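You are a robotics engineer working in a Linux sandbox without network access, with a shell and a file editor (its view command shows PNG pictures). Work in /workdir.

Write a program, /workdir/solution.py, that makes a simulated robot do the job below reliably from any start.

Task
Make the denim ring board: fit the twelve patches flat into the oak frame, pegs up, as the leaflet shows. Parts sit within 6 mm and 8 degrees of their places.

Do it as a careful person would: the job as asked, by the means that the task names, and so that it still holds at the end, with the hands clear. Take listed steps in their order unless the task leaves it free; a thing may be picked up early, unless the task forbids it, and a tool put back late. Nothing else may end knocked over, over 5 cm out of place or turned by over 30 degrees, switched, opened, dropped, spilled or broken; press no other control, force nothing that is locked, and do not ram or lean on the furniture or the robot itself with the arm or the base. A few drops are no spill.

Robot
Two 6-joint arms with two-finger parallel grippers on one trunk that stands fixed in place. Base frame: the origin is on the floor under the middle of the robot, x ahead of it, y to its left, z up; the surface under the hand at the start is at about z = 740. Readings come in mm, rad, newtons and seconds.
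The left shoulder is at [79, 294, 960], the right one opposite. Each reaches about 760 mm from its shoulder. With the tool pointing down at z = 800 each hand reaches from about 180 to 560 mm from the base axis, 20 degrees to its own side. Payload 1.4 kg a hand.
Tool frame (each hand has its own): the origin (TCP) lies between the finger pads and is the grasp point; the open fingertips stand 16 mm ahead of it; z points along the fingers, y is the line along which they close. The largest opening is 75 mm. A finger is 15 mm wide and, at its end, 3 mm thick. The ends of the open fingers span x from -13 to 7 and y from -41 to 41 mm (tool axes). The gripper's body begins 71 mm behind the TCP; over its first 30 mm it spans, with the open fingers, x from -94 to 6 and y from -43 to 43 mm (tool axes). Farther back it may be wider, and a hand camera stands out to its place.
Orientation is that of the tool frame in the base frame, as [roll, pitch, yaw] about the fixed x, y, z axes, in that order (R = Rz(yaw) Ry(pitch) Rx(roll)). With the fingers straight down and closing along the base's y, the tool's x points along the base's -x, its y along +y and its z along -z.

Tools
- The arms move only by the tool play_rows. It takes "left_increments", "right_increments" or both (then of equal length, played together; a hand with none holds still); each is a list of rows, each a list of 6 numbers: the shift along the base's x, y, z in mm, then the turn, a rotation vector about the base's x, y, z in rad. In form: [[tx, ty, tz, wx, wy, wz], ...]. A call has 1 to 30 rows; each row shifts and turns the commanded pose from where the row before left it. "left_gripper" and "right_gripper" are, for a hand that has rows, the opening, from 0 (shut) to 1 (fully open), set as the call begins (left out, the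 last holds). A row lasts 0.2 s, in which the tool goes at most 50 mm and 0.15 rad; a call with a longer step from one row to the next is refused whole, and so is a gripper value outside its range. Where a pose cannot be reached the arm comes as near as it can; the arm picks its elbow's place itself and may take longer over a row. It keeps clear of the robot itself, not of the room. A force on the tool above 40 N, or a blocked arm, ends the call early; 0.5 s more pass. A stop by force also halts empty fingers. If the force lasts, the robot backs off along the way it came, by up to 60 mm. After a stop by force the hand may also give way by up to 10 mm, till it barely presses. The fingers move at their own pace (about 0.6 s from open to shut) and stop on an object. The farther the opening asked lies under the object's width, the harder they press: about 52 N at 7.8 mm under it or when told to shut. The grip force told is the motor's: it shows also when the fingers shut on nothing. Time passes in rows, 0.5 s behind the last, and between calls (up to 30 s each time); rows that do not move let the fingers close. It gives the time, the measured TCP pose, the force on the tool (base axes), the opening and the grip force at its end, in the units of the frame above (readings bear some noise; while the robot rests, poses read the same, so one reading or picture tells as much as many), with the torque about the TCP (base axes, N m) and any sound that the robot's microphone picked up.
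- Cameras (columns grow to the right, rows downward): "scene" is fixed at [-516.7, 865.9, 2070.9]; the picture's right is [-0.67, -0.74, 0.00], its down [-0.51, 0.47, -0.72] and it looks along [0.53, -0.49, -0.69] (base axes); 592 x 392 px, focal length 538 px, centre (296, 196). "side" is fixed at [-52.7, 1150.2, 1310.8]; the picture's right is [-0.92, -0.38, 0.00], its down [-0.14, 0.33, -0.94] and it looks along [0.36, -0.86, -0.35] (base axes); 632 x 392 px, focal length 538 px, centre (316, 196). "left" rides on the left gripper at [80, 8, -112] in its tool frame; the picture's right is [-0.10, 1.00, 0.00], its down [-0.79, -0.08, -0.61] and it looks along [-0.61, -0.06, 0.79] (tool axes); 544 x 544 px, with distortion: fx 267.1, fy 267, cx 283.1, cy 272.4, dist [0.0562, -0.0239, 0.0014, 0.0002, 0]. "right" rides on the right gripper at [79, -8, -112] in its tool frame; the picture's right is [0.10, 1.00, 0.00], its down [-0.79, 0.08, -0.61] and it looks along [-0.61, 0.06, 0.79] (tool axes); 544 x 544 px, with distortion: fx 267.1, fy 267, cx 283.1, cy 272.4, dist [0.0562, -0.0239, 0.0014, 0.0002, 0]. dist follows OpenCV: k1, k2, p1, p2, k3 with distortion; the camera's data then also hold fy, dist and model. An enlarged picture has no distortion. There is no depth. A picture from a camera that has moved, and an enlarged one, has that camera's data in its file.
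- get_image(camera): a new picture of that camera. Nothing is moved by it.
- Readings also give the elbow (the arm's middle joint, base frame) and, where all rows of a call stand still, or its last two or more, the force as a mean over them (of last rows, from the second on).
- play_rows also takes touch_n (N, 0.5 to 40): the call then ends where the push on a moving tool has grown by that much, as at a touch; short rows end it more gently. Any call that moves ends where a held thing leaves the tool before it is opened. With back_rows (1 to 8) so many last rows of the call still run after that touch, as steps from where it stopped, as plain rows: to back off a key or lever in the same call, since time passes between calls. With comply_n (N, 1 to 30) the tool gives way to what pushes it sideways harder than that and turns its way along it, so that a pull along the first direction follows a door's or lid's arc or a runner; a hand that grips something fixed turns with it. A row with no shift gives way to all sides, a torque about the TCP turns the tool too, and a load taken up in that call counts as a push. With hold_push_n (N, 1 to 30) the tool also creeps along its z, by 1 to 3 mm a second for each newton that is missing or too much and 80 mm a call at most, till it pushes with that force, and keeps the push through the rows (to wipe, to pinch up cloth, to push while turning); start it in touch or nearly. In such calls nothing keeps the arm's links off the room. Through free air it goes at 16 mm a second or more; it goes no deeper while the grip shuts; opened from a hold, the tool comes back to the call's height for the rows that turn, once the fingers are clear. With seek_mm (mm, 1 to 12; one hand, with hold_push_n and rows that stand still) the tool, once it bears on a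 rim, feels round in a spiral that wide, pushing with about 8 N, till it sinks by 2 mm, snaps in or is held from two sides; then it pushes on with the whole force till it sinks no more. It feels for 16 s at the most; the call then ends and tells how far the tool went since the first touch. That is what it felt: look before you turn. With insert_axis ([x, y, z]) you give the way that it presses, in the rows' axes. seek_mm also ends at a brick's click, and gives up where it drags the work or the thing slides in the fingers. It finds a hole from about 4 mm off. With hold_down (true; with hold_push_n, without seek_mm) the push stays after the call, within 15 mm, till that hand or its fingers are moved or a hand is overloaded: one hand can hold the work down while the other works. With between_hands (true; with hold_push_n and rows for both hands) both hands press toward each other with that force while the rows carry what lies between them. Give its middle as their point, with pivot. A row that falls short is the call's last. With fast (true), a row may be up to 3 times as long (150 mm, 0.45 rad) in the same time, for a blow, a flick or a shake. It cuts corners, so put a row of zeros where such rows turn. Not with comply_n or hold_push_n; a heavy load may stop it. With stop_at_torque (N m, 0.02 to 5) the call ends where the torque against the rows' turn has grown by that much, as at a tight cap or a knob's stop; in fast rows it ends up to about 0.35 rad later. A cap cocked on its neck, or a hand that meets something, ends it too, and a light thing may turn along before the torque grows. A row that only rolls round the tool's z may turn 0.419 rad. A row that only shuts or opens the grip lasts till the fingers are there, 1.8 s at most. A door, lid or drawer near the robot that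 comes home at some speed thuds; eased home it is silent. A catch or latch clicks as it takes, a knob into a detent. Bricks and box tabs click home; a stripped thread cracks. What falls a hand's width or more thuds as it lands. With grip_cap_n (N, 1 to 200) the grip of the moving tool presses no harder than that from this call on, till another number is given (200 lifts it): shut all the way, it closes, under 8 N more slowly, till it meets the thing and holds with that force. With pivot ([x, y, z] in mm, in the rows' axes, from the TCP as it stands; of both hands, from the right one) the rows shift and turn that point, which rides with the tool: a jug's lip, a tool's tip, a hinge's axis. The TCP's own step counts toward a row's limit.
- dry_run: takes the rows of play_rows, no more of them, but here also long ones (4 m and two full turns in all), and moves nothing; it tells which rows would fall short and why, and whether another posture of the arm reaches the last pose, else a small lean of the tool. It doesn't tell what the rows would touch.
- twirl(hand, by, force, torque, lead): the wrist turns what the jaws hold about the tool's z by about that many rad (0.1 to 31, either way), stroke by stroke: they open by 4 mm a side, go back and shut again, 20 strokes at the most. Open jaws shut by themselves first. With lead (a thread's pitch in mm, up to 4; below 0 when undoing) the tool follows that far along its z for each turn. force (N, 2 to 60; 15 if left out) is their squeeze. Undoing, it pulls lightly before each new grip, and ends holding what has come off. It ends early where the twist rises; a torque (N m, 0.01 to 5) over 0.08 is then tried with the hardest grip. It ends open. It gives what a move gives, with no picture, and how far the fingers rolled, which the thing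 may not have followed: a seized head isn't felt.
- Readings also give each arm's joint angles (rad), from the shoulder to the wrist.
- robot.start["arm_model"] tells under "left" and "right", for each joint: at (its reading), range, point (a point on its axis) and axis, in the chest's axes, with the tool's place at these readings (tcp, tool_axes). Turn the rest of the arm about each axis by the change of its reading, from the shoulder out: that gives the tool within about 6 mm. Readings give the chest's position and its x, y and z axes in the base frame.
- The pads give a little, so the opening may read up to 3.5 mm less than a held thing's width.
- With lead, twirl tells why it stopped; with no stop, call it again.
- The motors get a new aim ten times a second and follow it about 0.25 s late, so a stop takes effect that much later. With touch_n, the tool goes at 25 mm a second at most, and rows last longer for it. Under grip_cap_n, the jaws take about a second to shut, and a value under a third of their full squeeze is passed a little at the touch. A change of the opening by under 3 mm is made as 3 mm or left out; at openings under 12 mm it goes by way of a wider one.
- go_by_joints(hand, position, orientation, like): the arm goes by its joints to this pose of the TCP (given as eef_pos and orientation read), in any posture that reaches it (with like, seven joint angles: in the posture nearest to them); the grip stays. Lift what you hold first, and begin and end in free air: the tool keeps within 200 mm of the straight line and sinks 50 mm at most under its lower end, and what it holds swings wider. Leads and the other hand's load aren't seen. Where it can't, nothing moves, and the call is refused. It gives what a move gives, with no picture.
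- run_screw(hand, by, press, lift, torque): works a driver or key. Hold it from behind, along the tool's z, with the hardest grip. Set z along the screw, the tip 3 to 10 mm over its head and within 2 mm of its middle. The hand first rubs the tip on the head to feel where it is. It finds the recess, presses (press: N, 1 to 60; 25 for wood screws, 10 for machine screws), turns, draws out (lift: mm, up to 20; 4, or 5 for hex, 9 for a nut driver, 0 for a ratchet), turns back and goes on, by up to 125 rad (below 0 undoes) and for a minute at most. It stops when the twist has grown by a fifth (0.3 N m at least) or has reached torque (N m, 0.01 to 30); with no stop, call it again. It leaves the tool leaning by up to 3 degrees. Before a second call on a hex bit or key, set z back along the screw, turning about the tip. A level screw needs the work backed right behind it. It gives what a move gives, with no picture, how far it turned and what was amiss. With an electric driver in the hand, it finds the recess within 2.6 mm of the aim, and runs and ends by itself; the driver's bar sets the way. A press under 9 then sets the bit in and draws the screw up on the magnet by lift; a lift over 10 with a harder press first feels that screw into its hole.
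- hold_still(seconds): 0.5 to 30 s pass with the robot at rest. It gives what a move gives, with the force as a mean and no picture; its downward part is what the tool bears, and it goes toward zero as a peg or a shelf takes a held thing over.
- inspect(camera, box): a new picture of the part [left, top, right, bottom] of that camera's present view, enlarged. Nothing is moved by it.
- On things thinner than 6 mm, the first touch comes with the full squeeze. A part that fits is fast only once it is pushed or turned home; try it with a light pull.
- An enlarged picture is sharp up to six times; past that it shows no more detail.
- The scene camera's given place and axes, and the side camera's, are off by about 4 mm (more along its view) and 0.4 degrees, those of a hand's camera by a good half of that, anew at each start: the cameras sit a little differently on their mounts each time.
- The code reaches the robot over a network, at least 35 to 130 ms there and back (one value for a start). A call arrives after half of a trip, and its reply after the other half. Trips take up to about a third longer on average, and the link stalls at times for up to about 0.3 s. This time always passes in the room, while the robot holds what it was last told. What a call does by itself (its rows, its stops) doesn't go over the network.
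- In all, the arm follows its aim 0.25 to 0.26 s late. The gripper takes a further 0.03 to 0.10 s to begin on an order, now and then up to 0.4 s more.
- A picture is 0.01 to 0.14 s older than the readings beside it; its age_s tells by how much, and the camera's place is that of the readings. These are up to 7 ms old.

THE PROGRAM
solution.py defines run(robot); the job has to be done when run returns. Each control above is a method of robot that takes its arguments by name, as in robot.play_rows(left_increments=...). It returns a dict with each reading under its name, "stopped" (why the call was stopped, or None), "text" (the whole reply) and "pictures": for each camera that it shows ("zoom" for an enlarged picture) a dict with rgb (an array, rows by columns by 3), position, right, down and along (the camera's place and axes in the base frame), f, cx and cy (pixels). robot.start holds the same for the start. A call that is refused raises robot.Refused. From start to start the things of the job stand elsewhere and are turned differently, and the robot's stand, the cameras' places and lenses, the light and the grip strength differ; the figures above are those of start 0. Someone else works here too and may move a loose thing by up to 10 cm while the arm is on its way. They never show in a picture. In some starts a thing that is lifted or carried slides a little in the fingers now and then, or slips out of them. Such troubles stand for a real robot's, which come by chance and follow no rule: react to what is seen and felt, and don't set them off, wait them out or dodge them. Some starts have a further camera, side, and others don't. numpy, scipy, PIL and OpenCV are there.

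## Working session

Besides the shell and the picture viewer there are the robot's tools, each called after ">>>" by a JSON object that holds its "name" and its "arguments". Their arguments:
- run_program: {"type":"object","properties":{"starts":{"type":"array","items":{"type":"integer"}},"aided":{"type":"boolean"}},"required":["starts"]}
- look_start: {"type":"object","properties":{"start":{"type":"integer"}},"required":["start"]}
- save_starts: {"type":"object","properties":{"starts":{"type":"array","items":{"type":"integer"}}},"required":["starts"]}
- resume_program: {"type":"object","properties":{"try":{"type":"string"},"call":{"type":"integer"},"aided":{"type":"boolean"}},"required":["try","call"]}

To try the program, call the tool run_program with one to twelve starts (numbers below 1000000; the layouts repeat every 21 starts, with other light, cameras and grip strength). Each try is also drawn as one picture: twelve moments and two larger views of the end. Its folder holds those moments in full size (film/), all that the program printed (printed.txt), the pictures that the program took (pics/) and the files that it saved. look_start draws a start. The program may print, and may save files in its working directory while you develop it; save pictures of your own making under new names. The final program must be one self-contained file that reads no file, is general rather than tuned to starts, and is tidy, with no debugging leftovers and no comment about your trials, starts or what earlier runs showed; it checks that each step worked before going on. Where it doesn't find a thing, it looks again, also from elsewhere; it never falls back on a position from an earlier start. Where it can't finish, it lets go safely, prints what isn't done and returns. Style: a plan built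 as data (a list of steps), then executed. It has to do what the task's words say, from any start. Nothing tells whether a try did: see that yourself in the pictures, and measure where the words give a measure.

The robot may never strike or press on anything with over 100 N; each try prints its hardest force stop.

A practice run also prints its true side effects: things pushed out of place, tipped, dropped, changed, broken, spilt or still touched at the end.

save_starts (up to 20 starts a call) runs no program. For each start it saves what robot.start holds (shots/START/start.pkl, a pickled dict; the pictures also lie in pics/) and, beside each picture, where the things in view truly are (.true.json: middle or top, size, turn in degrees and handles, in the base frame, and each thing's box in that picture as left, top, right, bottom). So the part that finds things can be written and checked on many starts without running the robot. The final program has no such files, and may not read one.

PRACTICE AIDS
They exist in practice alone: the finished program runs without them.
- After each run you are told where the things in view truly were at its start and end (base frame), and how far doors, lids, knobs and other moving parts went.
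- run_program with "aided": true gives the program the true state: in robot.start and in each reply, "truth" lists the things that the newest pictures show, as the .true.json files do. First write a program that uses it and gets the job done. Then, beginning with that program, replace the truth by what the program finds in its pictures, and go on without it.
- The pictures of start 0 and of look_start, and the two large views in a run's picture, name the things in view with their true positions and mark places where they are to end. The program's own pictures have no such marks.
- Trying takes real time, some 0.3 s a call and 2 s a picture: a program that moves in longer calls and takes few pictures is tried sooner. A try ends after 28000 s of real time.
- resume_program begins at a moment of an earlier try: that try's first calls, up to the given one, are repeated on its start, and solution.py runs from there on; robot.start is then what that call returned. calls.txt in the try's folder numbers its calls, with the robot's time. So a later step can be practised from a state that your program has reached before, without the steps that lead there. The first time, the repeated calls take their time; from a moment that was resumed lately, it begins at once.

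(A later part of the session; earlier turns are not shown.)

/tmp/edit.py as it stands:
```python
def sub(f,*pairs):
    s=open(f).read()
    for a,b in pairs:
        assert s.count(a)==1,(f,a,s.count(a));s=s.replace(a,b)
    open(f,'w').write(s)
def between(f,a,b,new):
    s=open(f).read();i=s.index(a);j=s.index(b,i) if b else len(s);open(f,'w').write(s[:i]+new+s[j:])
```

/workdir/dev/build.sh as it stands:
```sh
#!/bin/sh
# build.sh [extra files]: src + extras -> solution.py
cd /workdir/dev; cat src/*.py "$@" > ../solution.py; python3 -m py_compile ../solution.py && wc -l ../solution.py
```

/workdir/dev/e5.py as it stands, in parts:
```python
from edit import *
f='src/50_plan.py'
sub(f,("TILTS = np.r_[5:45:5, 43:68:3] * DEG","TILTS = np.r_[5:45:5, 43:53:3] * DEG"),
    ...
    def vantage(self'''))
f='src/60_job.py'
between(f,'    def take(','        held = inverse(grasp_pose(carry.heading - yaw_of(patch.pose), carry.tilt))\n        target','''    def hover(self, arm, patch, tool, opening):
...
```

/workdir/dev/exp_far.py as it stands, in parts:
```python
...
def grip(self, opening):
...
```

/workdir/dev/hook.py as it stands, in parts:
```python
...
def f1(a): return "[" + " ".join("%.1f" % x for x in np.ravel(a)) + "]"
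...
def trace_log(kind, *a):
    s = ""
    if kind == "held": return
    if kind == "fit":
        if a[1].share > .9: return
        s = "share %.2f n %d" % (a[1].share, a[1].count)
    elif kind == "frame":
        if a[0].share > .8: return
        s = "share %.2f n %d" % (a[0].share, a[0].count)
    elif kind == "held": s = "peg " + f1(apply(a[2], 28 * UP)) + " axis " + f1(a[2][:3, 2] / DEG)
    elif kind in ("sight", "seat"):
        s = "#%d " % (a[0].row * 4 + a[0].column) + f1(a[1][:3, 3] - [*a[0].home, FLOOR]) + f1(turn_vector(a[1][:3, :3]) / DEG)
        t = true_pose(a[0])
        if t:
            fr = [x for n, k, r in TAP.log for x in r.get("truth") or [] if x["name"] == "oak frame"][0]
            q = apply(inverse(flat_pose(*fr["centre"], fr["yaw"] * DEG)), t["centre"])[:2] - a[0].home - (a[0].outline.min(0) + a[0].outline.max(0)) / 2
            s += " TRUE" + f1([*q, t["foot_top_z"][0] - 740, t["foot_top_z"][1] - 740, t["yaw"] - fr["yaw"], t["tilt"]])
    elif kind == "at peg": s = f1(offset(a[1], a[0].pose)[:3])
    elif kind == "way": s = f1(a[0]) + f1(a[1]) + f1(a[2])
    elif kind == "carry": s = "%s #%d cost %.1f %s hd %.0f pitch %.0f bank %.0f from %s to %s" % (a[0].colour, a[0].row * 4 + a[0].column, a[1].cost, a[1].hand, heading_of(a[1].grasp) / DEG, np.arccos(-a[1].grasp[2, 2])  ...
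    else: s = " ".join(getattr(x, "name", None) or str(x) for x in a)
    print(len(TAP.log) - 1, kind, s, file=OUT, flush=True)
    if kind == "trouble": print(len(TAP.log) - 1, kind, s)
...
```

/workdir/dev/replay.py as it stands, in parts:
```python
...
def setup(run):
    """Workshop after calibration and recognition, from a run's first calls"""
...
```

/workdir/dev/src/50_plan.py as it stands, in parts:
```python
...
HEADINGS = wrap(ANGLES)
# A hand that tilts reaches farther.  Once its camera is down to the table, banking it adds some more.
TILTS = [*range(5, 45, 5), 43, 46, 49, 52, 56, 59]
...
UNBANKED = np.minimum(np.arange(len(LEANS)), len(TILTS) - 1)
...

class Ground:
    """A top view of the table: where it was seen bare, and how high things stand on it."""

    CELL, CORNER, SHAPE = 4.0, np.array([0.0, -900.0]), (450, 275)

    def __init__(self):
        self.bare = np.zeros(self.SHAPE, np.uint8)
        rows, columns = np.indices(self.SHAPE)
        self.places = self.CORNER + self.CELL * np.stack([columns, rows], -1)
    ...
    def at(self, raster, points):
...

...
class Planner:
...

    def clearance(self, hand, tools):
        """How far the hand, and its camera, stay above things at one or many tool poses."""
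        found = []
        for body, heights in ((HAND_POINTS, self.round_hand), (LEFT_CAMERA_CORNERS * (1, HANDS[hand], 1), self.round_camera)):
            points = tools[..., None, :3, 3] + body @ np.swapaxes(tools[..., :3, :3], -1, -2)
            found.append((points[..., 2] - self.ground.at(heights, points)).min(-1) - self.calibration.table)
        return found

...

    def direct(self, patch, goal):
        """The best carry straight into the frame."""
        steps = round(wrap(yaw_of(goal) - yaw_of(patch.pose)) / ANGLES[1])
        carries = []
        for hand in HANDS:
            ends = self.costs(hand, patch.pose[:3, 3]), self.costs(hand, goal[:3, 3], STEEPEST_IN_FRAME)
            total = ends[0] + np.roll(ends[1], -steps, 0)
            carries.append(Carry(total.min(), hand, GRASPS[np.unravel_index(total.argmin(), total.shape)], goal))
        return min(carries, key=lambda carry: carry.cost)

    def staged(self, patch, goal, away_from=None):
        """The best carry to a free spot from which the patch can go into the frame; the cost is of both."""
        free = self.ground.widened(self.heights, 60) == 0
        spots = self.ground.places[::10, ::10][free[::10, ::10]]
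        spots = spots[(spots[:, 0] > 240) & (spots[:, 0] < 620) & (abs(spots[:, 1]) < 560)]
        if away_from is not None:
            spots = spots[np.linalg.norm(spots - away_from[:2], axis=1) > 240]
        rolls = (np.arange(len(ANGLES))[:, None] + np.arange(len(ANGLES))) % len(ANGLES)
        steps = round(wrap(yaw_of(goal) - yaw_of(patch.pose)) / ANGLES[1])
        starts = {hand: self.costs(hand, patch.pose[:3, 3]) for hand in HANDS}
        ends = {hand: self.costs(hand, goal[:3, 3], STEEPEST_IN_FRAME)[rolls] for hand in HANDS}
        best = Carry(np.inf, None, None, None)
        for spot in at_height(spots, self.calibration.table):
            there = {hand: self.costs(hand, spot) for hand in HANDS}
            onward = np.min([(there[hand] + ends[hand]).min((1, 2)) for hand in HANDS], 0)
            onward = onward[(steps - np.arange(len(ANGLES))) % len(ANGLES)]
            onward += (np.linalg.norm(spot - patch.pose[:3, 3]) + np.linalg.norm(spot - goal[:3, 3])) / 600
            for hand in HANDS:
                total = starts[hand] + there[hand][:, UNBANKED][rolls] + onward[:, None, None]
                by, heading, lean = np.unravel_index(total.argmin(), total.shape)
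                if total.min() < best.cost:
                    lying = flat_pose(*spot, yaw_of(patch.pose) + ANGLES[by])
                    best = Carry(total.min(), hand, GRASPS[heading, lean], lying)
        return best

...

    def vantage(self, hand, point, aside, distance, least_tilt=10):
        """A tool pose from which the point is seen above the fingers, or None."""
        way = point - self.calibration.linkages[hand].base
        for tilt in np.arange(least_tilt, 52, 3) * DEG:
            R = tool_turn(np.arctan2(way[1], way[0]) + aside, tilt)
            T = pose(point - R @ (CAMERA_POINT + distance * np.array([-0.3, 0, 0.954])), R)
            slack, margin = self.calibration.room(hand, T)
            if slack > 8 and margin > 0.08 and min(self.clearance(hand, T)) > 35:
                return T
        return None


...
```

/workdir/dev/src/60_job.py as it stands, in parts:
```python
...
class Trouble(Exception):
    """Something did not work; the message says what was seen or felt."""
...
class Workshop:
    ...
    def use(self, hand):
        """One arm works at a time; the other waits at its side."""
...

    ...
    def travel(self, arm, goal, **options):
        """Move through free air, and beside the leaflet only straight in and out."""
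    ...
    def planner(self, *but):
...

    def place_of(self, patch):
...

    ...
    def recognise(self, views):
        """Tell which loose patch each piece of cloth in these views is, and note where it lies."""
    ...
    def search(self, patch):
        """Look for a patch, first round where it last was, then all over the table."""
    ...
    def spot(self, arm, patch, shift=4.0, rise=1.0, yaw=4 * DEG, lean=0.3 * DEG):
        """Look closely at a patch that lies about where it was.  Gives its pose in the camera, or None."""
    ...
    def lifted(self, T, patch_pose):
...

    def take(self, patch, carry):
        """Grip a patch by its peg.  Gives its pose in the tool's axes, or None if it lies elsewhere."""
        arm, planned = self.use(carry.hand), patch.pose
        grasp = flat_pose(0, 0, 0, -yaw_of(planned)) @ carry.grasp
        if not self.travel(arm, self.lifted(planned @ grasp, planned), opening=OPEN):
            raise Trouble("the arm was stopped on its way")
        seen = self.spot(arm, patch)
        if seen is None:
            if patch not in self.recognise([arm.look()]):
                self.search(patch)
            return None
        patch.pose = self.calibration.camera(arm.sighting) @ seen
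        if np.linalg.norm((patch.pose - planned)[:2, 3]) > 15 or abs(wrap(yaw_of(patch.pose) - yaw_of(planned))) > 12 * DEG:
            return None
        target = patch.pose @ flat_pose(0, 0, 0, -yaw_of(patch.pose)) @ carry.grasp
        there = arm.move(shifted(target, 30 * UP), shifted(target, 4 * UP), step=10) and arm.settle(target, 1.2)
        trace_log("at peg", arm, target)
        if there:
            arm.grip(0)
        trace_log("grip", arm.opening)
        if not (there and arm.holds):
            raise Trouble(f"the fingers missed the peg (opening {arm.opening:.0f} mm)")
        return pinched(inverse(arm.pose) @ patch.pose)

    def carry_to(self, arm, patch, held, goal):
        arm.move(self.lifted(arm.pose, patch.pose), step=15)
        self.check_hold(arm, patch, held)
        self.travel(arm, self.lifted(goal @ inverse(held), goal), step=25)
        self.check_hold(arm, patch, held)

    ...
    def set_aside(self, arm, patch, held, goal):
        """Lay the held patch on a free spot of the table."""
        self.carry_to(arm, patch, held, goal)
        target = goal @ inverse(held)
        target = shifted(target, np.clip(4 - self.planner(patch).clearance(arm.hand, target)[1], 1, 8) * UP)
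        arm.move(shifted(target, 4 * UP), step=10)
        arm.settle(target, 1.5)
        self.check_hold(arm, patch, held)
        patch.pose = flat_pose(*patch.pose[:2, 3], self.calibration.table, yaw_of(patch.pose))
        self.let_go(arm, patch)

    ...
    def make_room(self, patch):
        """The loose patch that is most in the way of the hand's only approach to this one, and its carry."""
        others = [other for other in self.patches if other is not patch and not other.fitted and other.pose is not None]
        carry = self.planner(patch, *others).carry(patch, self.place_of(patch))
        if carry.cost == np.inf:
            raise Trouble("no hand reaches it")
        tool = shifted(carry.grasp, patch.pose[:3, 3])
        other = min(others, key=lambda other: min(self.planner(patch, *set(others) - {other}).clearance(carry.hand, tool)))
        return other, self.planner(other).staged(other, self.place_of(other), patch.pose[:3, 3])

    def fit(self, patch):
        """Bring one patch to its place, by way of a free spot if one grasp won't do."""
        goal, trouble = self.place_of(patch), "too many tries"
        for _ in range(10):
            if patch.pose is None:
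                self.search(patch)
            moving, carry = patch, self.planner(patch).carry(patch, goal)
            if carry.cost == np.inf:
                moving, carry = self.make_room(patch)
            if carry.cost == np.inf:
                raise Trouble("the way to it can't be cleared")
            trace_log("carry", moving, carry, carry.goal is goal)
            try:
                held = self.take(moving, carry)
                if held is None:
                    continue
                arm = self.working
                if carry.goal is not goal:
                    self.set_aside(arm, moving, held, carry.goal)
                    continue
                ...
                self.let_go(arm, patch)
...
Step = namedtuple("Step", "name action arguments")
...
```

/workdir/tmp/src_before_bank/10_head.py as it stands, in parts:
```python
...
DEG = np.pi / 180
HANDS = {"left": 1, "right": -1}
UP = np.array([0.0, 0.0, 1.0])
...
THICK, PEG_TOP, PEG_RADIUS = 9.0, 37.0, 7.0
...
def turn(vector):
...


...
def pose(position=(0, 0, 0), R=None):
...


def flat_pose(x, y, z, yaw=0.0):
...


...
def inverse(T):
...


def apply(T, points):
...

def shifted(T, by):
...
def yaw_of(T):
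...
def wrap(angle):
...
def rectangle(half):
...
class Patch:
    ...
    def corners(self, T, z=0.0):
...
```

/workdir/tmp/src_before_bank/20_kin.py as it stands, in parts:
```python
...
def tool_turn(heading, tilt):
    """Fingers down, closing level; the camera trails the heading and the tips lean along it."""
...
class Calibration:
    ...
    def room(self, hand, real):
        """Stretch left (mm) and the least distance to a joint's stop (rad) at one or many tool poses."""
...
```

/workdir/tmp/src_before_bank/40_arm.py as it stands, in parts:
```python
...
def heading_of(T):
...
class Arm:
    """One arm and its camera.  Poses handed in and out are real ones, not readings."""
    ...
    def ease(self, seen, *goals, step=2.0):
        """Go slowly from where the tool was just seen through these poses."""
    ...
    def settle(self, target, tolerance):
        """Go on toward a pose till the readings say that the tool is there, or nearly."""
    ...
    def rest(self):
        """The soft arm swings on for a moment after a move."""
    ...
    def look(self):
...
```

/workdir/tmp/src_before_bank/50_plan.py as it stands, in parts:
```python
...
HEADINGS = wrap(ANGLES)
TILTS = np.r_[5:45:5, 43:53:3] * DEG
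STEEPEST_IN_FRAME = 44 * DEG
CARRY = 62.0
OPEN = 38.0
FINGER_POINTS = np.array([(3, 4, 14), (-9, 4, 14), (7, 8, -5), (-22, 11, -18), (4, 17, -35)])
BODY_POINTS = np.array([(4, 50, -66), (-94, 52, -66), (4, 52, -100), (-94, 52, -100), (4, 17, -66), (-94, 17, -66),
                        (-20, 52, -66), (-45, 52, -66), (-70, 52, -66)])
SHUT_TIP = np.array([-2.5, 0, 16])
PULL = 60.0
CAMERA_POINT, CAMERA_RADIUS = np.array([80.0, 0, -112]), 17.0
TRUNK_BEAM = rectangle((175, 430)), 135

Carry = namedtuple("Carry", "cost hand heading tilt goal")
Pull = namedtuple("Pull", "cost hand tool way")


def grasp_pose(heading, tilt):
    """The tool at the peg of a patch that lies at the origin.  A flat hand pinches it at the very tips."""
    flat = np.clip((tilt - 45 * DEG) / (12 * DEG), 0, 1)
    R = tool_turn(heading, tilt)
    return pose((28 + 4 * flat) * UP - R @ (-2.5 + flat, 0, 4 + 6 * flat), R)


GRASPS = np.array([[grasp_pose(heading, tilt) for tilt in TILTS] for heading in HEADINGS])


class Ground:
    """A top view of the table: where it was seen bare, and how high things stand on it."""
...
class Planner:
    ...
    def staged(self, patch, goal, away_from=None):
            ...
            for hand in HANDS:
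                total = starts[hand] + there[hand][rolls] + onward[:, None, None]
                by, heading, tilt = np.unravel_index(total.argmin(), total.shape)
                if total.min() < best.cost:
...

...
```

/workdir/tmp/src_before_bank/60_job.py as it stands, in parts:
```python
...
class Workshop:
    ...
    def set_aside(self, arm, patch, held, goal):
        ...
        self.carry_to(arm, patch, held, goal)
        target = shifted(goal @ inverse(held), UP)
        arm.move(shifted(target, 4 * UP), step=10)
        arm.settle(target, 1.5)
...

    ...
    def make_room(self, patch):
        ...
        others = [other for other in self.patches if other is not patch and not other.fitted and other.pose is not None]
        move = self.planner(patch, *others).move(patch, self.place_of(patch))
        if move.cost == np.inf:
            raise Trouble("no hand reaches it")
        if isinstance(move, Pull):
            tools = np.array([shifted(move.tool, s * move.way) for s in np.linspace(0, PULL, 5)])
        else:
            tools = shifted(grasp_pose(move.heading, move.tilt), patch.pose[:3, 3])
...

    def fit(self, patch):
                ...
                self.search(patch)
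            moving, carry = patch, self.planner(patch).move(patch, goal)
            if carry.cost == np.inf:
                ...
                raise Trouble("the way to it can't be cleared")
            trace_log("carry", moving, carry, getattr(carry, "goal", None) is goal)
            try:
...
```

View /workdir/tmp/m.png

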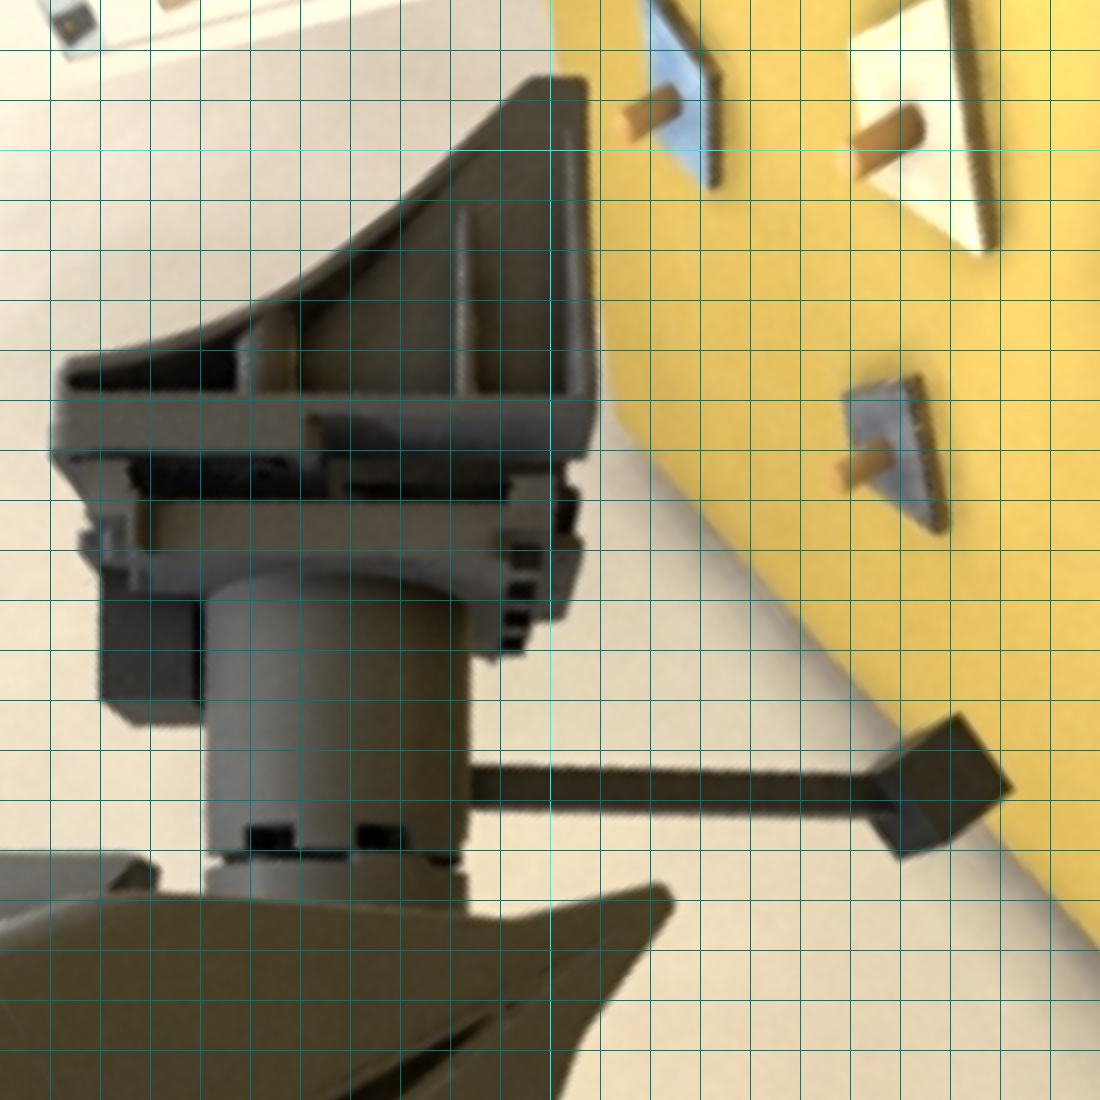

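```bash
cd /workdir/dev && cp -r src /workdir/tmp/src_bank && python3 - <<'E'
from edit import *
f='src/50_plan.py'
between(f,'# A hand that tilts','class Ground','''TILTS = np.r_[5:45:5, 43:53:3] * DEG
STEEPEST_IN_FRAME = 44 * DEG
CARRY = 62.0
OPEN = 38.0
FINGER_POINTS = np.array([(7, 3, 15), (-4, 3, 15), (7, 8, -5), (-40, 11, -18), (7, 17, -35)])
BODY_POINTS = np.array([(4, 50, -66), (-94, 52, -66), (4, 52, -100), (-94, 52, -100), (4, 17, -66), (-94, 17, -66),
                        (-20, 52, -66), (-45, 52, -66), (-70, 52, -66), (-44, 28, -125), (-44, 28, -150)])
FLANK = np.array([7.0, 0, 8])
CAMERA_POINT = np.array([80.0, 0, -112])
LEFT_CAMERA_CORNERS = np.array([(x, y, z) for x, z in ((104, -124), (89, -105), (85, -139)) for y in (-4, 21)])
TRUNK_BEAM = rectangle((175, 430)), 135

Carry = namedtuple("Carry", "cost hand tool goal")
Nudge = namedtuple("Nudge", "cost hand tool way")


def grasp_pose(heading, tilt):
    """The tool at the peg of a patch that lies at the origin.  A flat hand pinches it nearer the tips."""
    flat = np.clip((tilt - 45 * DEG) / (12 * DEG), 0, 1)
    R = tool_turn(heading, tilt)
    return pose((28 + 4 * flat) * UP - R @ (-2.5 + flat, 0, 4 + 6 * flat), R)


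GRASPS = np.array([[grasp_pose(heading, tilt) for tilt in TILTS] for heading in HEADINGS])


''')
between(f,'    def clearance(','    def direct','''    def clearance(self, hand, tools, opening=OPEN):
        """How far the hand, and its camera, stay above things at one or many tool poses."""
        half, found = np.r_[FINGER_POINTS + (0, opening / 2, 0), BODY_POINTS], []
        for body, heights in ((np.r_[half, half * (1, -1, 1)], self.round_hand),
                              (LEFT_CAMERA_CORNERS * (1, HANDS[hand], 1), self.round_camera)):
            points = tools[..., None, :3, 3] + body @ np.swapaxes(tools[..., :3, :3], -1, -2)
            found.append((points[..., 2] - self.ground.at(heights, points)).min(-1) - self.calibration.table)
        return found

    def costs(self, hand, place, steepest=np.inf):
        """How awkward it is to hold a patch at this place, for each heading and tilt."""
        low, high = GRASPS.copy(), GRASPS.copy()
        low[..., :3, 3] += place
        high[..., :3, 3] += (*place[:2], self.calibration.table + CARRY)
        slack, margin = np.minimum(self.calibration.room(hand, low), self.calibration.room(hand, high))
        above, camera = self.clearance(hand, low)
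        way = place - self.calibration.linkages[hand].base
        aside = wrap(HEADINGS - np.arctan2(way[1], way[0]))[:, None]
        cost = (((TILTS - 15 * DEG) / (22 * DEG)) ** 2 + (aside / (80 * DEG)) ** 2 + 4 * np.exp(-slack / 7)
                + 4 * np.exp(-margin / 0.1) + 3 * np.exp(-np.maximum(camera, 0) / 6))
        fine = (slack > 5) & (margin > 0.07) & (above > 2) & (camera > 0) & (TILTS < steepest)
        return np.where(fine, cost, np.inf)

''')
sub(f,('there[hand][:, UNBANKED][rolls]','there[hand][rolls]'),('by, heading, lean = np','by, heading, tilt = np'),('GRASPS[heading, lean]','GRASPS[heading, tilt]'),
('''    def vantage(''','''    def nudge(self, patch):
        """The best way to work a patch nearer.  On its side the hand reaches farthest, and the
        straight flank of its shut fingers can push the peg aside and inward."""
        best, place = Nudge(np.inf, None, None, None), patch.pose[:3, 3]
        for hand, side, inward, tilt in itertools.product(HANDS, (1, -1), range(-12, 31, 3), (58, 62, 66, 70)):
            out = place - self.calibration.linkages[hand].base
            R = tool_turn(np.arctan2(out[1], out[0]) + side * inward * DEG, tilt * DEG) @ turn((0, 0, side * np.pi / 2))
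            tool = pose(28 * UP - (PEG_RADIUS + 5) * R[:, 0] - R @ FLANK, R)
            way = 60 * turn((0, 0, side * 25 * DEG)) @ R[:, 0]
            slack, margin = self.calibration.room(hand, shifted(tool, place))
            if slack > 3 and margin > 0.07:
                path = place + np.linspace(0, 1, 6)[:, None] * way
                above = np.min(self.clearance(hand, np.array([shifted(tool, point) for point in path]), 0))
                swept = self.ground.at(self.heights, path[1:, None, :2] + (patch.corners(patch.pose) - place)[:, :2])
                cost = 12 + 4 * np.exp(-slack / 7) + ((30 - inward) / 25) ** 2 + 2 * np.exp(-above / 4)
                if above > 2 and swept.max() == 0 and cost < best.cost:
                    best = Nudge(cost, hand, tool, way)
        return best

    def move(self, patch, goal):
        """A carry if the peg is within reach, else a nudge."""
        carry = self.carry(patch, goal)
        return carry if carry.cost < np.inf or patch.pose[2, 3] > self.calibration.table + 5 else self.nudge(patch)

    def vantage('''))
f='src/60_job.py'
between(f,'    def take(','    def carry_to','''    def reach_for(self, patch, move, opening):
        """Go over a patch, look at it closely and come down at its peg.  Tells whether it lay as expected."""
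        arm, planned = self.use(move.hand), patch.pose
        if not self.travel(arm, self.lifted(shifted(move.tool, planned[:3, 3]), planned), opening=opening):
            raise Trouble("the arm was stopped on its way")
        seen = self.spot(arm, patch)
        if seen is None:
            if patch not in self.recognise([arm.look()]):
                self.search(patch)
            return False
        patch.pose = self.calibration.camera(arm.sighting) @ seen
        if np.linalg.norm((patch.pose - planned)[:2, 3]) > 15 or abs(wrap(yaw_of(patch.pose) - yaw_of(planned))) > 12 * DEG:
            return False
        target = patch.pose @ flat_pose(0, 0, 0, -yaw_of(patch.pose)) @ move.tool
        there = arm.move(shifted(target, 30 * UP), shifted(target, 4 * UP), step=10) and arm.settle(target, 1.2)
        trace_log("at peg", arm, target)
        if not there:
            raise Trouble("the fingers don't get to the peg")
        return True

    def draw_near(self, patch, nudge):
        """Push a far patch's peg aside and toward the robot."""
        if self.reach_for(patch, nudge, 0):
            arm = self.working
            arm.ease(arm.pose, shifted(arm.pose, nudge.way), shifted(arm.pose, 0.9 * nudge.way + 30 * UP), step=3)
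            patch.pose = flat_pose(*(patch.pose[:3, 3] + 0.9 * nudge.way)[:2], self.calibration.table, yaw_of(patch.pose))
            arm.move(self.lifted(shifted(arm.pose, -10 * UP), patch.pose), step=12)

    def take(self, patch, carry):
        """Grip a patch by its peg.  Gives its pose in the tool's axes, or None if it lies elsewhere."""
        if not self.reach_for(patch, carry, OPEN):
            return None
        arm = self.working
        arm.grip(0)
        if not arm.holds:
            raise Trouble(f"the fingers missed the peg (opening {arm.opening:.0f} mm)")
        held = inverse(arm.pose) @ patch.pose
        return shifted(held, (0, -apply(held, 28 * UP)[1], 0))

''')
sub(f,('''        target = goal @ inverse(held)
        target = shifted(target, np.clip(4 - self.planner(patch).clearance(arm.hand, target)[1], 1, 8) * UP)
''','''        target = shifted(goal @ inverse(held), UP)
'''),
('''        carry = self.planner(patch, *others).carry(patch, self.place_of(patch))
        if carry.cost == np.inf:
            raise Trouble("no hand reaches it")
        tool = shifted(carry.grasp, patch.pose[:3, 3])
        other = min(others, key=lambda other: min(self.planner(patch, *set(others) - {other}).clearance(carry.hand, tool)))
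''','''        move = self.planner(patch, *others).move(patch, self.place_of(patch))
        if move.cost == np.inf:
            raise Trouble("no hand reaches it")
        wrist = apply(shifted(move.tool, patch.pose[:3, 3]), (0, 0, -70)) + (move.way / 2 if isinstance(move, Nudge) else 0)
        other = min(others, key=lambda other: np.linalg.norm(other.pose[:2, 3] - wrist[:2]))
'''),
('self.planner(patch).carry(patch, goal)','self.planner(patch).move(patch, goal)'),
('carry.goal is goal','getattr(carry, "goal", None) is goal'),
('''                held = self.take(moving, carry)
''','''                if isinstance(carry, Nudge):
                    self.draw_near(patch, carry)
                    continue
                held = self.take(moving, carry)
'''))
f='hook.py'
between(f,'    elif kind == "carry": s','    else: s = " ".join','''    elif kind == "carry" and isinstance(a[1], Nudge): s = "%s #%d NUDGE cost %.1f %s z %s way %s from %s" % (a[0].colour, a[0].row * 4 + a[0].column, a[1].cost, a[1].hand, f1(a[1].tool[:3, 2] * 100), f1(a[1].way), f1([*a[0].pose[:3, 3], yaw_of(a[0].pose) / DEG]))
    elif kind == "carry": s = "%s #%d cost %.1f %s hd %.0f tilt %.0f from %s to %s" % (a[0].colour, a[0].row * 4 + a[0].column, a[1].cost, a[1].hand, heading_of(a[1].tool) / DEG, np.arccos(-a[1].tool[2, 2]) / DEG, f1([*a[0].pose[:3, 3], yaw_of(a[0].pose) / DEG]), "frame" if a[2] else f1(a[1].goal[:2, 3]))
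''')
E
cat > t32.py <<'E'
from replay import *
import time,sys
for run in sys.argv[1:]:
    log,shop,r=setup(run)
    patch = max(shop.patches, key=lambda p: min(np.linalg.norm((p.pose[:3, 3] - a.linkage.base)[:2]) for a in shop.arms.values()))
    others=[p for p in shop.patches if p is not patch]
    for but in ([],others):
        t=time.time();c=shop.planner(patch,*but).move(patch,shop.place_of(patch));print(run,patch.pose[:3,3],type(c).__name__,c.cost,c.hand,time.time()-t)
        if c.cost<np.inf: print('   ',c.tool[:3,2],c[3] if isinstance(c,Nudge) else '',shop.calibration.room(c.hand,shifted(c.tool,patch.pose[:3,3])),shop.planner(patch,*but).clearance(c.hand,shifted(c.tool,patch.pose[:3,3]),0))
E
python3 t32.py 018_start7 018_start2 018_start13 018_start15
```

```text
018_start7 [800.5  187.13 739.9 ] Nudge inf None 0.41669774055480957
018_start7 [800.5  187.13 739.9 ] Nudge 15.848095244281312 left 0.8746588230133057
    [ 0.87 -0.28 -0.41] [-7.64 59.51 -0.  ] (np.float64(8.01450363769169), np.float64(0.407772735372244)) [np.float64(10.594147790194029), np.float64(70.307058836995)]
018_start2 [ 795.6  -238.18  740.05] Nudge 13.964920345753228 right 0.39491772651672363
    [ 0.91  0.08 -0.41] [-29.83  52.06  -0.  ] (np.float64(16.41459418714726), np.float64(0.54407175026395)) [np.float64(10.594147790194029), np.float64(31.60583192164802)]
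018_start2 [ 795.6  -238.18  740.05] Nudge 13.96312148164118 right 0.9167375564575195
    [ 0.91  0.08 -0.41] [-20.71 -56.31  -0.  ] (np.float64(16.447513638163457), np.float64(0.5066072912378226)) [np.float64(10.594147790194029), np.float64(70.307058836995)]
018_start13 [ 755.95 -492.25  740.07] Nudge 13.094401902836456 right 0.3115830421447754
    [ 0.91 -0.1  -0.41] [-19.09  56.88  -0.  ] (np.float64(19.48434193522155), np.float64(0.5812787712128804)) [np.float64(10.594147790194029), np.float64(54.77678605707081)]
018_start13 [ 755.95 -492.25  740.07] Nudge 13.094401902836456 right 1.0125916004180908
    [ 0.91 -0.1  -0.41] [-19.09  56.88  -0.  ] (np.float64(19.48434193522155), np.float64(0.5812787712128804)) [np.float64(10.594147790194029), np.float64(54.77678605707081)]
018_start15 [791.76 289.34 740.04] Nudge 13.379257455371738 left 0.4905812740325928
    [ 0.91 -0.11 -0.41] [-31.66 -50.97  -0.  ] (np.float64(17.764871059681695), np.float64(0.5528027808082145)) [np.float64(10.594147790194029), np.float64(53.50478227551105)]
018_start15 [791.76 289.34 740.04] Nudge 13.379257455371738 left 0.8905510902404785
    [ 0.91 -0.11 -0.41] [-31.66 -50.97  -0.  ] (np.float64(17.764871059681695), np.float64(0.5528027808082145)) [np.float64(10.594147790194029), np.float64(54.77678605707081)]
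```

```bash
cd /workdir/dev && cat > exp_far.py <<'E'
_make_plan = make_plan
class Done(Exception): pass
def make_plan(shop):
    plan = _make_plan(shop)[:4]
    def far():
        patch = max(shop.patches, key=lambda p: min(np.linalg.norm((p.pose[:3, 3] - a.linkage.base)[:2]) for a in shop.arms.values()))
        aside = shop.set_aside
        def set_aside(arm, moving, held, goal):
            aside(arm, moving, held, goal)
            if moving is patch: raise Done
        shop.set_aside = set_aside
        try: shop.fit(patch)
        except Done: pass
    return plan + [Step("far", far, ())]
_ease = Arm.ease
def ease(self, *a, **k):
    self.rest(); self.robot.inspect(camera=self.hand, box=[190, 170, 390, 370])
    return _ease(self, *a, **k)
Arm.ease = ease
E
./build.sh exp_far.py hook.py
```

```text
1597 ../solution.py
```

>>> {"name": "run_program", "arguments": {"starts": [7,2,13,15], "aided": true}}

```text
start 7: the program ran to its end; ended at 194 s after 141 calls; force stops 0; side effects: none; picture: runs/019_start7/film.png
truly, at the start (base frame, mm): dark denim patch middle [400.0, -314.0, 758.0], turned -11.0 degrees; pale denim patch middle [680.0, 154.0, 758.0], turned -66.0 degrees; grey denim patch middle [674.0, -283.0, 758.0], turned 86.0 degrees; cream denim patch middle [567.0, 143.0, 758.0], turned -85.0 degrees; grey denim patch middle [794.0, 193.0, 758.0], turned 100.0 degrees; cream denim patch middle [483.0, -434.0, 758.0], turned 53.0 degrees; dark denim patch middle [512.0, 298.0, 758.0], turned -69.0 degrees; pale denim patch middle [339.0, -147.0, 758.0], turned -139.0 degrees; pale denim patch middle [566.0, -614.0, 758.0], turned 57.0 degrees; dark denim patch middle [291.0, 0.0, 758.0], turned 50.0 degrees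; cream denim patch middle [611.0, -413.0, 758.0], turned -77.0 degrees; grey denim patch middle [360.0, 311.0, 758.0], turned 39.0 degrees; oak frame middle [510.0, -120.0, 749.0], turned -90.0 degrees
truly, at the end (base frame, mm): dark denim patch middle [400.0, -314.0, 758.0], turned -11.0 degrees; pale denim patch middle [393.0, 101.0, 759.0], turned -75.0 degrees; grey denim patch middle [674.0, -283.0, 758.0], turned 86.0 degrees; cream denim patch middle [567.0, 143.0, 758.0], turned -85.0 degrees; grey denim patch middle [809.0, 249.0, 759.0], turned 97.0 degrees; cream denim patch middle [483.0, -434.0, 758.0], turned 53.0 degrees; dark denim patch middle [512.0, 298.0, 758.0], turned -69.0 degrees; pale denim patch middle [339.0, -147.0, 758.0], turned -139.0 degrees; pale denim patch middle [566.0, -614.0, 758.0], turned 57.0 degrees; dark denim patch middle [291.0, 0.0, 758.0], turned 50.0 degrees; cream denim patch middle [611.0, -413.0, 758.0], turned -77.0 degrees; grey denim patch middle [360.0, 311.0, 758.0], turned 39.0 degrees; red square mop pad middle [480.0, 495.0, 753.0], turned -100.0 degrees; teal square mop pad middle [477.0, 570.0, 753.0], turned -82.0 degrees; red square mop pad middle [555.0, 492.0, 753.0], turned -76.0 degrees; teal square mop pad middle [553.0, 568.0, 753.0], turned -85.0 degrees
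133 trouble grey patch 4 of row 2 the arm was stopped on its way
Could not far: no hand reaches it.
Not done: far
calls 141 cpu 11

start 2: the program ran to its end; ended at 196 s after 132 calls; force stops 0; side effects: none; picture: runs/019_start2/film.png
truly, at the start (base frame, mm): dark denim patch middle [412.0, -149.0, 758.0], turned 65.0 degrees; pale denim patch middle [574.0, 484.0, 758.0], turned -70.0 degrees; grey denim patch middle [639.0, -333.0, 758.0], turned -115.0 degrees; cream denim patch middle [364.0, 345.0, 758.0], turned 30.0 degrees; grey denim patch middle [678.0, 428.0, 758.0], turned -91.0 degrees; cream denim patch middle [297.0, -306.0, 758.0], turned -172.0 degrees; dark denim patch middle [570.0, 275.0, 758.0], turned -169.0 degrees; pale denim patch middle [294.0, 61.0, 758.0], turned 118.0 degrees; pale denim patch middle [798.0, -245.0, 758.0], turned 96.0 degrees; dark denim patch middle [553.0, 378.0, 758.0], turned 48.0 degrees; cream denim patch middle [634.0, -188.0, 758.0], turned -109.0 degrees; grey denim patch middle [382.0, 449.0, 758.0], turned -84.0 degrees; oak frame middle [510.0, 80.0, 749.0], turned -90.0 degrees
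truly, at the end (base frame, mm): dark denim patch middle [412.0, -149.0, 758.0], turned 65.0 degrees; pale denim patch middle [574.0, 484.0, 758.0], turned -70.0 degrees; grey denim patch middle [639.0, -333.0, 758.0], turned -115.0 degrees; cream denim patch middle [364.0, 345.0, 758.0], turned 30.0 degrees; grey denim patch middle [678.0, 428.0, 758.0], turned -91.0 degrees; cream denim patch middle [297.0, -306.0, 758.0], turned -172.0 degrees; dark denim patch middle [570.0, 275.0, 758.0], turned -169.0 degrees; pale denim patch middle [294.0, 61.0, 758.0], turned 118.0 degrees; pale denim patch middle [803.0, -231.0, 759.0], turned 96.0 degrees; dark denim patch middle [553.0, 378.0, 758.0], turned 48.0 degrees; cream denim patch middle [322.0, -27.0, 759.0], turned -91.0 degrees; grey denim patch middle [382.0, 449.0, 758.0], turned -84.0 degrees
114 trouble pale patch 4 of row 1 the arm was stopped on its way
Could not far: no hand reaches it.
Not done: far
calls 132 cpu 11

start 13: the program ran to its end; ended at 182 s after 141 calls; force stops 0; side effects: none; picture: runs/019_start13/film.png
truly, at the start (base frame, mm): dark denim patch middle [549.0, -296.0, 758.0], turned 53.0 degrees; pale denim patch middle [344.0, 105.0, 758.0], turned -94.0 degrees; grey denim patch middle [594.0, -457.0, 758.0], turned 161.0 degrees; cream denim patch middle [357.0, -56.0, 758.0], turned -56.0 degrees; grey denim patch middle [569.0, 212.0, 758.0], turned -22.0 degrees; cream denim patch middle [451.0, -411.0, 758.0], turned 167.0 degrees; dark denim patch middle [432.0, 269.0, 758.0], turned -139.0 degrees; pale denim patch middle [318.0, -233.0, 758.0], turned 68.0 degrees; pale denim patch middle [762.0, -497.0, 758.0], turned 162.0 degrees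; dark denim patch middle [620.0, 329.0, 758.0], turned 26.0 degrees; cream denim patch middle [760.0, -339.0, 758.0], turned -165.0 degrees; grey denim patch middle [456.0, 403.0, 758.0], turned -61.0 degrees; oak frame middle [560.0, -70.0, 749.0], turned -90.0 degrees
truly, at the end (base frame, mm): dark denim patch middle [549.0, -296.0, 758.0], turned 53.0 degrees; pale denim patch middle [344.0, 105.0, 758.0], turned -94.0 degrees; grey denim patch middle [594.0, -457.0, 758.0], turned 161.0 degrees; cream denim patch middle [357.0, -56.0, 758.0], turned -56.0 degrees; grey denim patch middle [569.0, 212.0, 758.0], turned -22.0 degrees; cream denim patch middle [451.0, -411.0, 758.0], turned 167.0 degrees; dark denim patch middle [432.0, 269.0, 758.0], turned -139.0 degrees; pale denim patch middle [318.0, -233.0, 758.0], turned 68.0 degrees; pale denim patch middle [775.0, -450.0, 759.0], turned 158.0 degrees; dark denim patch middle [620.0, 329.0, 758.0], turned 26.0 degrees; cream denim patch middle [760.0, -339.0, 758.0], turned -165.0 degrees; grey denim patch middle [456.0, 403.0, 758.0], turned -61.0 degrees; red square mop pad middle [530.0, 545.0, 753.0], turned -100.0 degrees; teal square mop pad middle [527.0, 620.0, 753.0], turned -82.0 degrees; red square mop pad middle [605.0, 542.0, 753.0], turned -76.0 degrees
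122 trouble pale patch 4 of row 1 the arm was stopped on its way
127 trouble pale patch 4 of row 1 the arm was stopped on its way
132 trouble pale patch 4 of row 1 the arm was stopped on its way
137 trouble pale patch 4 of row 1 the arm was stopped on its way
Could not far: the arm was stopped on its way.
Not done: far
calls 141 cpu 10

start 15: the program ran to its end; ended at 214 s after 144 calls; force stops 0; side effects: none; picture: runs/019_start15/film.png
truly, at the start (base frame, mm): dark denim patch middle [510.0, -214.0, 758.0], turned -53.0 degrees; pale denim patch middle [610.0, 264.0, 758.0], turned -85.0 degrees; grey denim patch middle [442.0, -448.0, 758.0], turned -123.0 degrees; cream denim patch middle [341.0, 182.0, 758.0], turned -104.0 degrees; grey denim patch middle [794.0, 289.0, 758.0], turned 34.0 degrees; cream denim patch middle [543.0, -326.0, 758.0], turned -116.0 degrees; dark denim patch middle [490.0, 197.0, 758.0], turned 4.0 degrees; pale denim patch middle [415.0, -327.0, 758.0], turned -40.0 degrees; pale denim patch middle [670.0, -522.0, 758.0], turned -172.0 degrees; dark denim patch middle [502.0, 281.0, 758.0], turned 9.0 degrees; cream denim patch middle [642.0, -254.0, 758.0], turned -90.0 degrees; grey denim patch middle [628.0, 425.0, 758.0], turned 22.0 degrees; red square mop pad middle [480.0, 595.0, 753.0], turned -100.0 degrees; teal square mop pad middle [477.0, 670.0, 753.0], turned -82.0 degrees; red square mop pad middle [555.0, 592.0, 753.0], turned -76.0 degrees; teal square mop pad middle [553.0, 668.0, 753.0], turned -85.0 degrees
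truly, at the end (base frame, mm): dark denim patch middle [510.0, -214.0, 758.0], turned -53.0 degrees; pale denim patch middle [610.0, 264.0, 758.0], turned -85.0 degrees; grey denim patch middle [442.0, -448.0, 758.0], turned -123.0 degrees; cream denim patch middle [341.0, 182.0, 758.0], turned -104.0 degrees; grey denim patch middle [788.0, 231.0, 759.0], turned 36.0 degrees; cream denim patch middle [543.0, -326.0, 758.0], turned -116.0 degrees; dark denim patch middle [490.0, 197.0, 758.0], turned 4.0 degrees; pale denim patch middle [415.0, -327.0, 758.0], turned -40.0 degrees; pale denim patch middle [670.0, -522.0, 758.0], turned -172.0 degrees; dark denim patch middle [502.0, 281.0, 758.0], turned 9.0 degrees; cream denim patch middle [642.0, -254.0, 758.0], turned -90.0 degrees; grey denim patch middle [628.0, 425.0, 758.0], turned 22.0 degrees; red square mop pad middle [480.0, 595.0, 753.0], turned -100.0 degrees; teal square mop pad middle [477.0, 670.0, 753.0], turned -82.0 degrees; red square mop pad middle [555.0, 592.0, 753.0], turned -76.0 degrees; teal square mop pad middle [553.0, 668.0, 753.0], turned -85.0 degrees
84 trouble grey patch 4 of row 2 the arm was stopped on its way
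94 trouble grey patch 4 of row 2 the arm was stopped on its way
114 trouble grey patch 4 of row 2 the arm was stopped on its way
124 trouble grey patch 4 of row 2 the arm was stopped on its way
140 trouble grey patch 4 of row 2 the arm was stopped on its way
Could not far: the arm was stopped on its way.
Not done: far
calls 144 cpu 12
```

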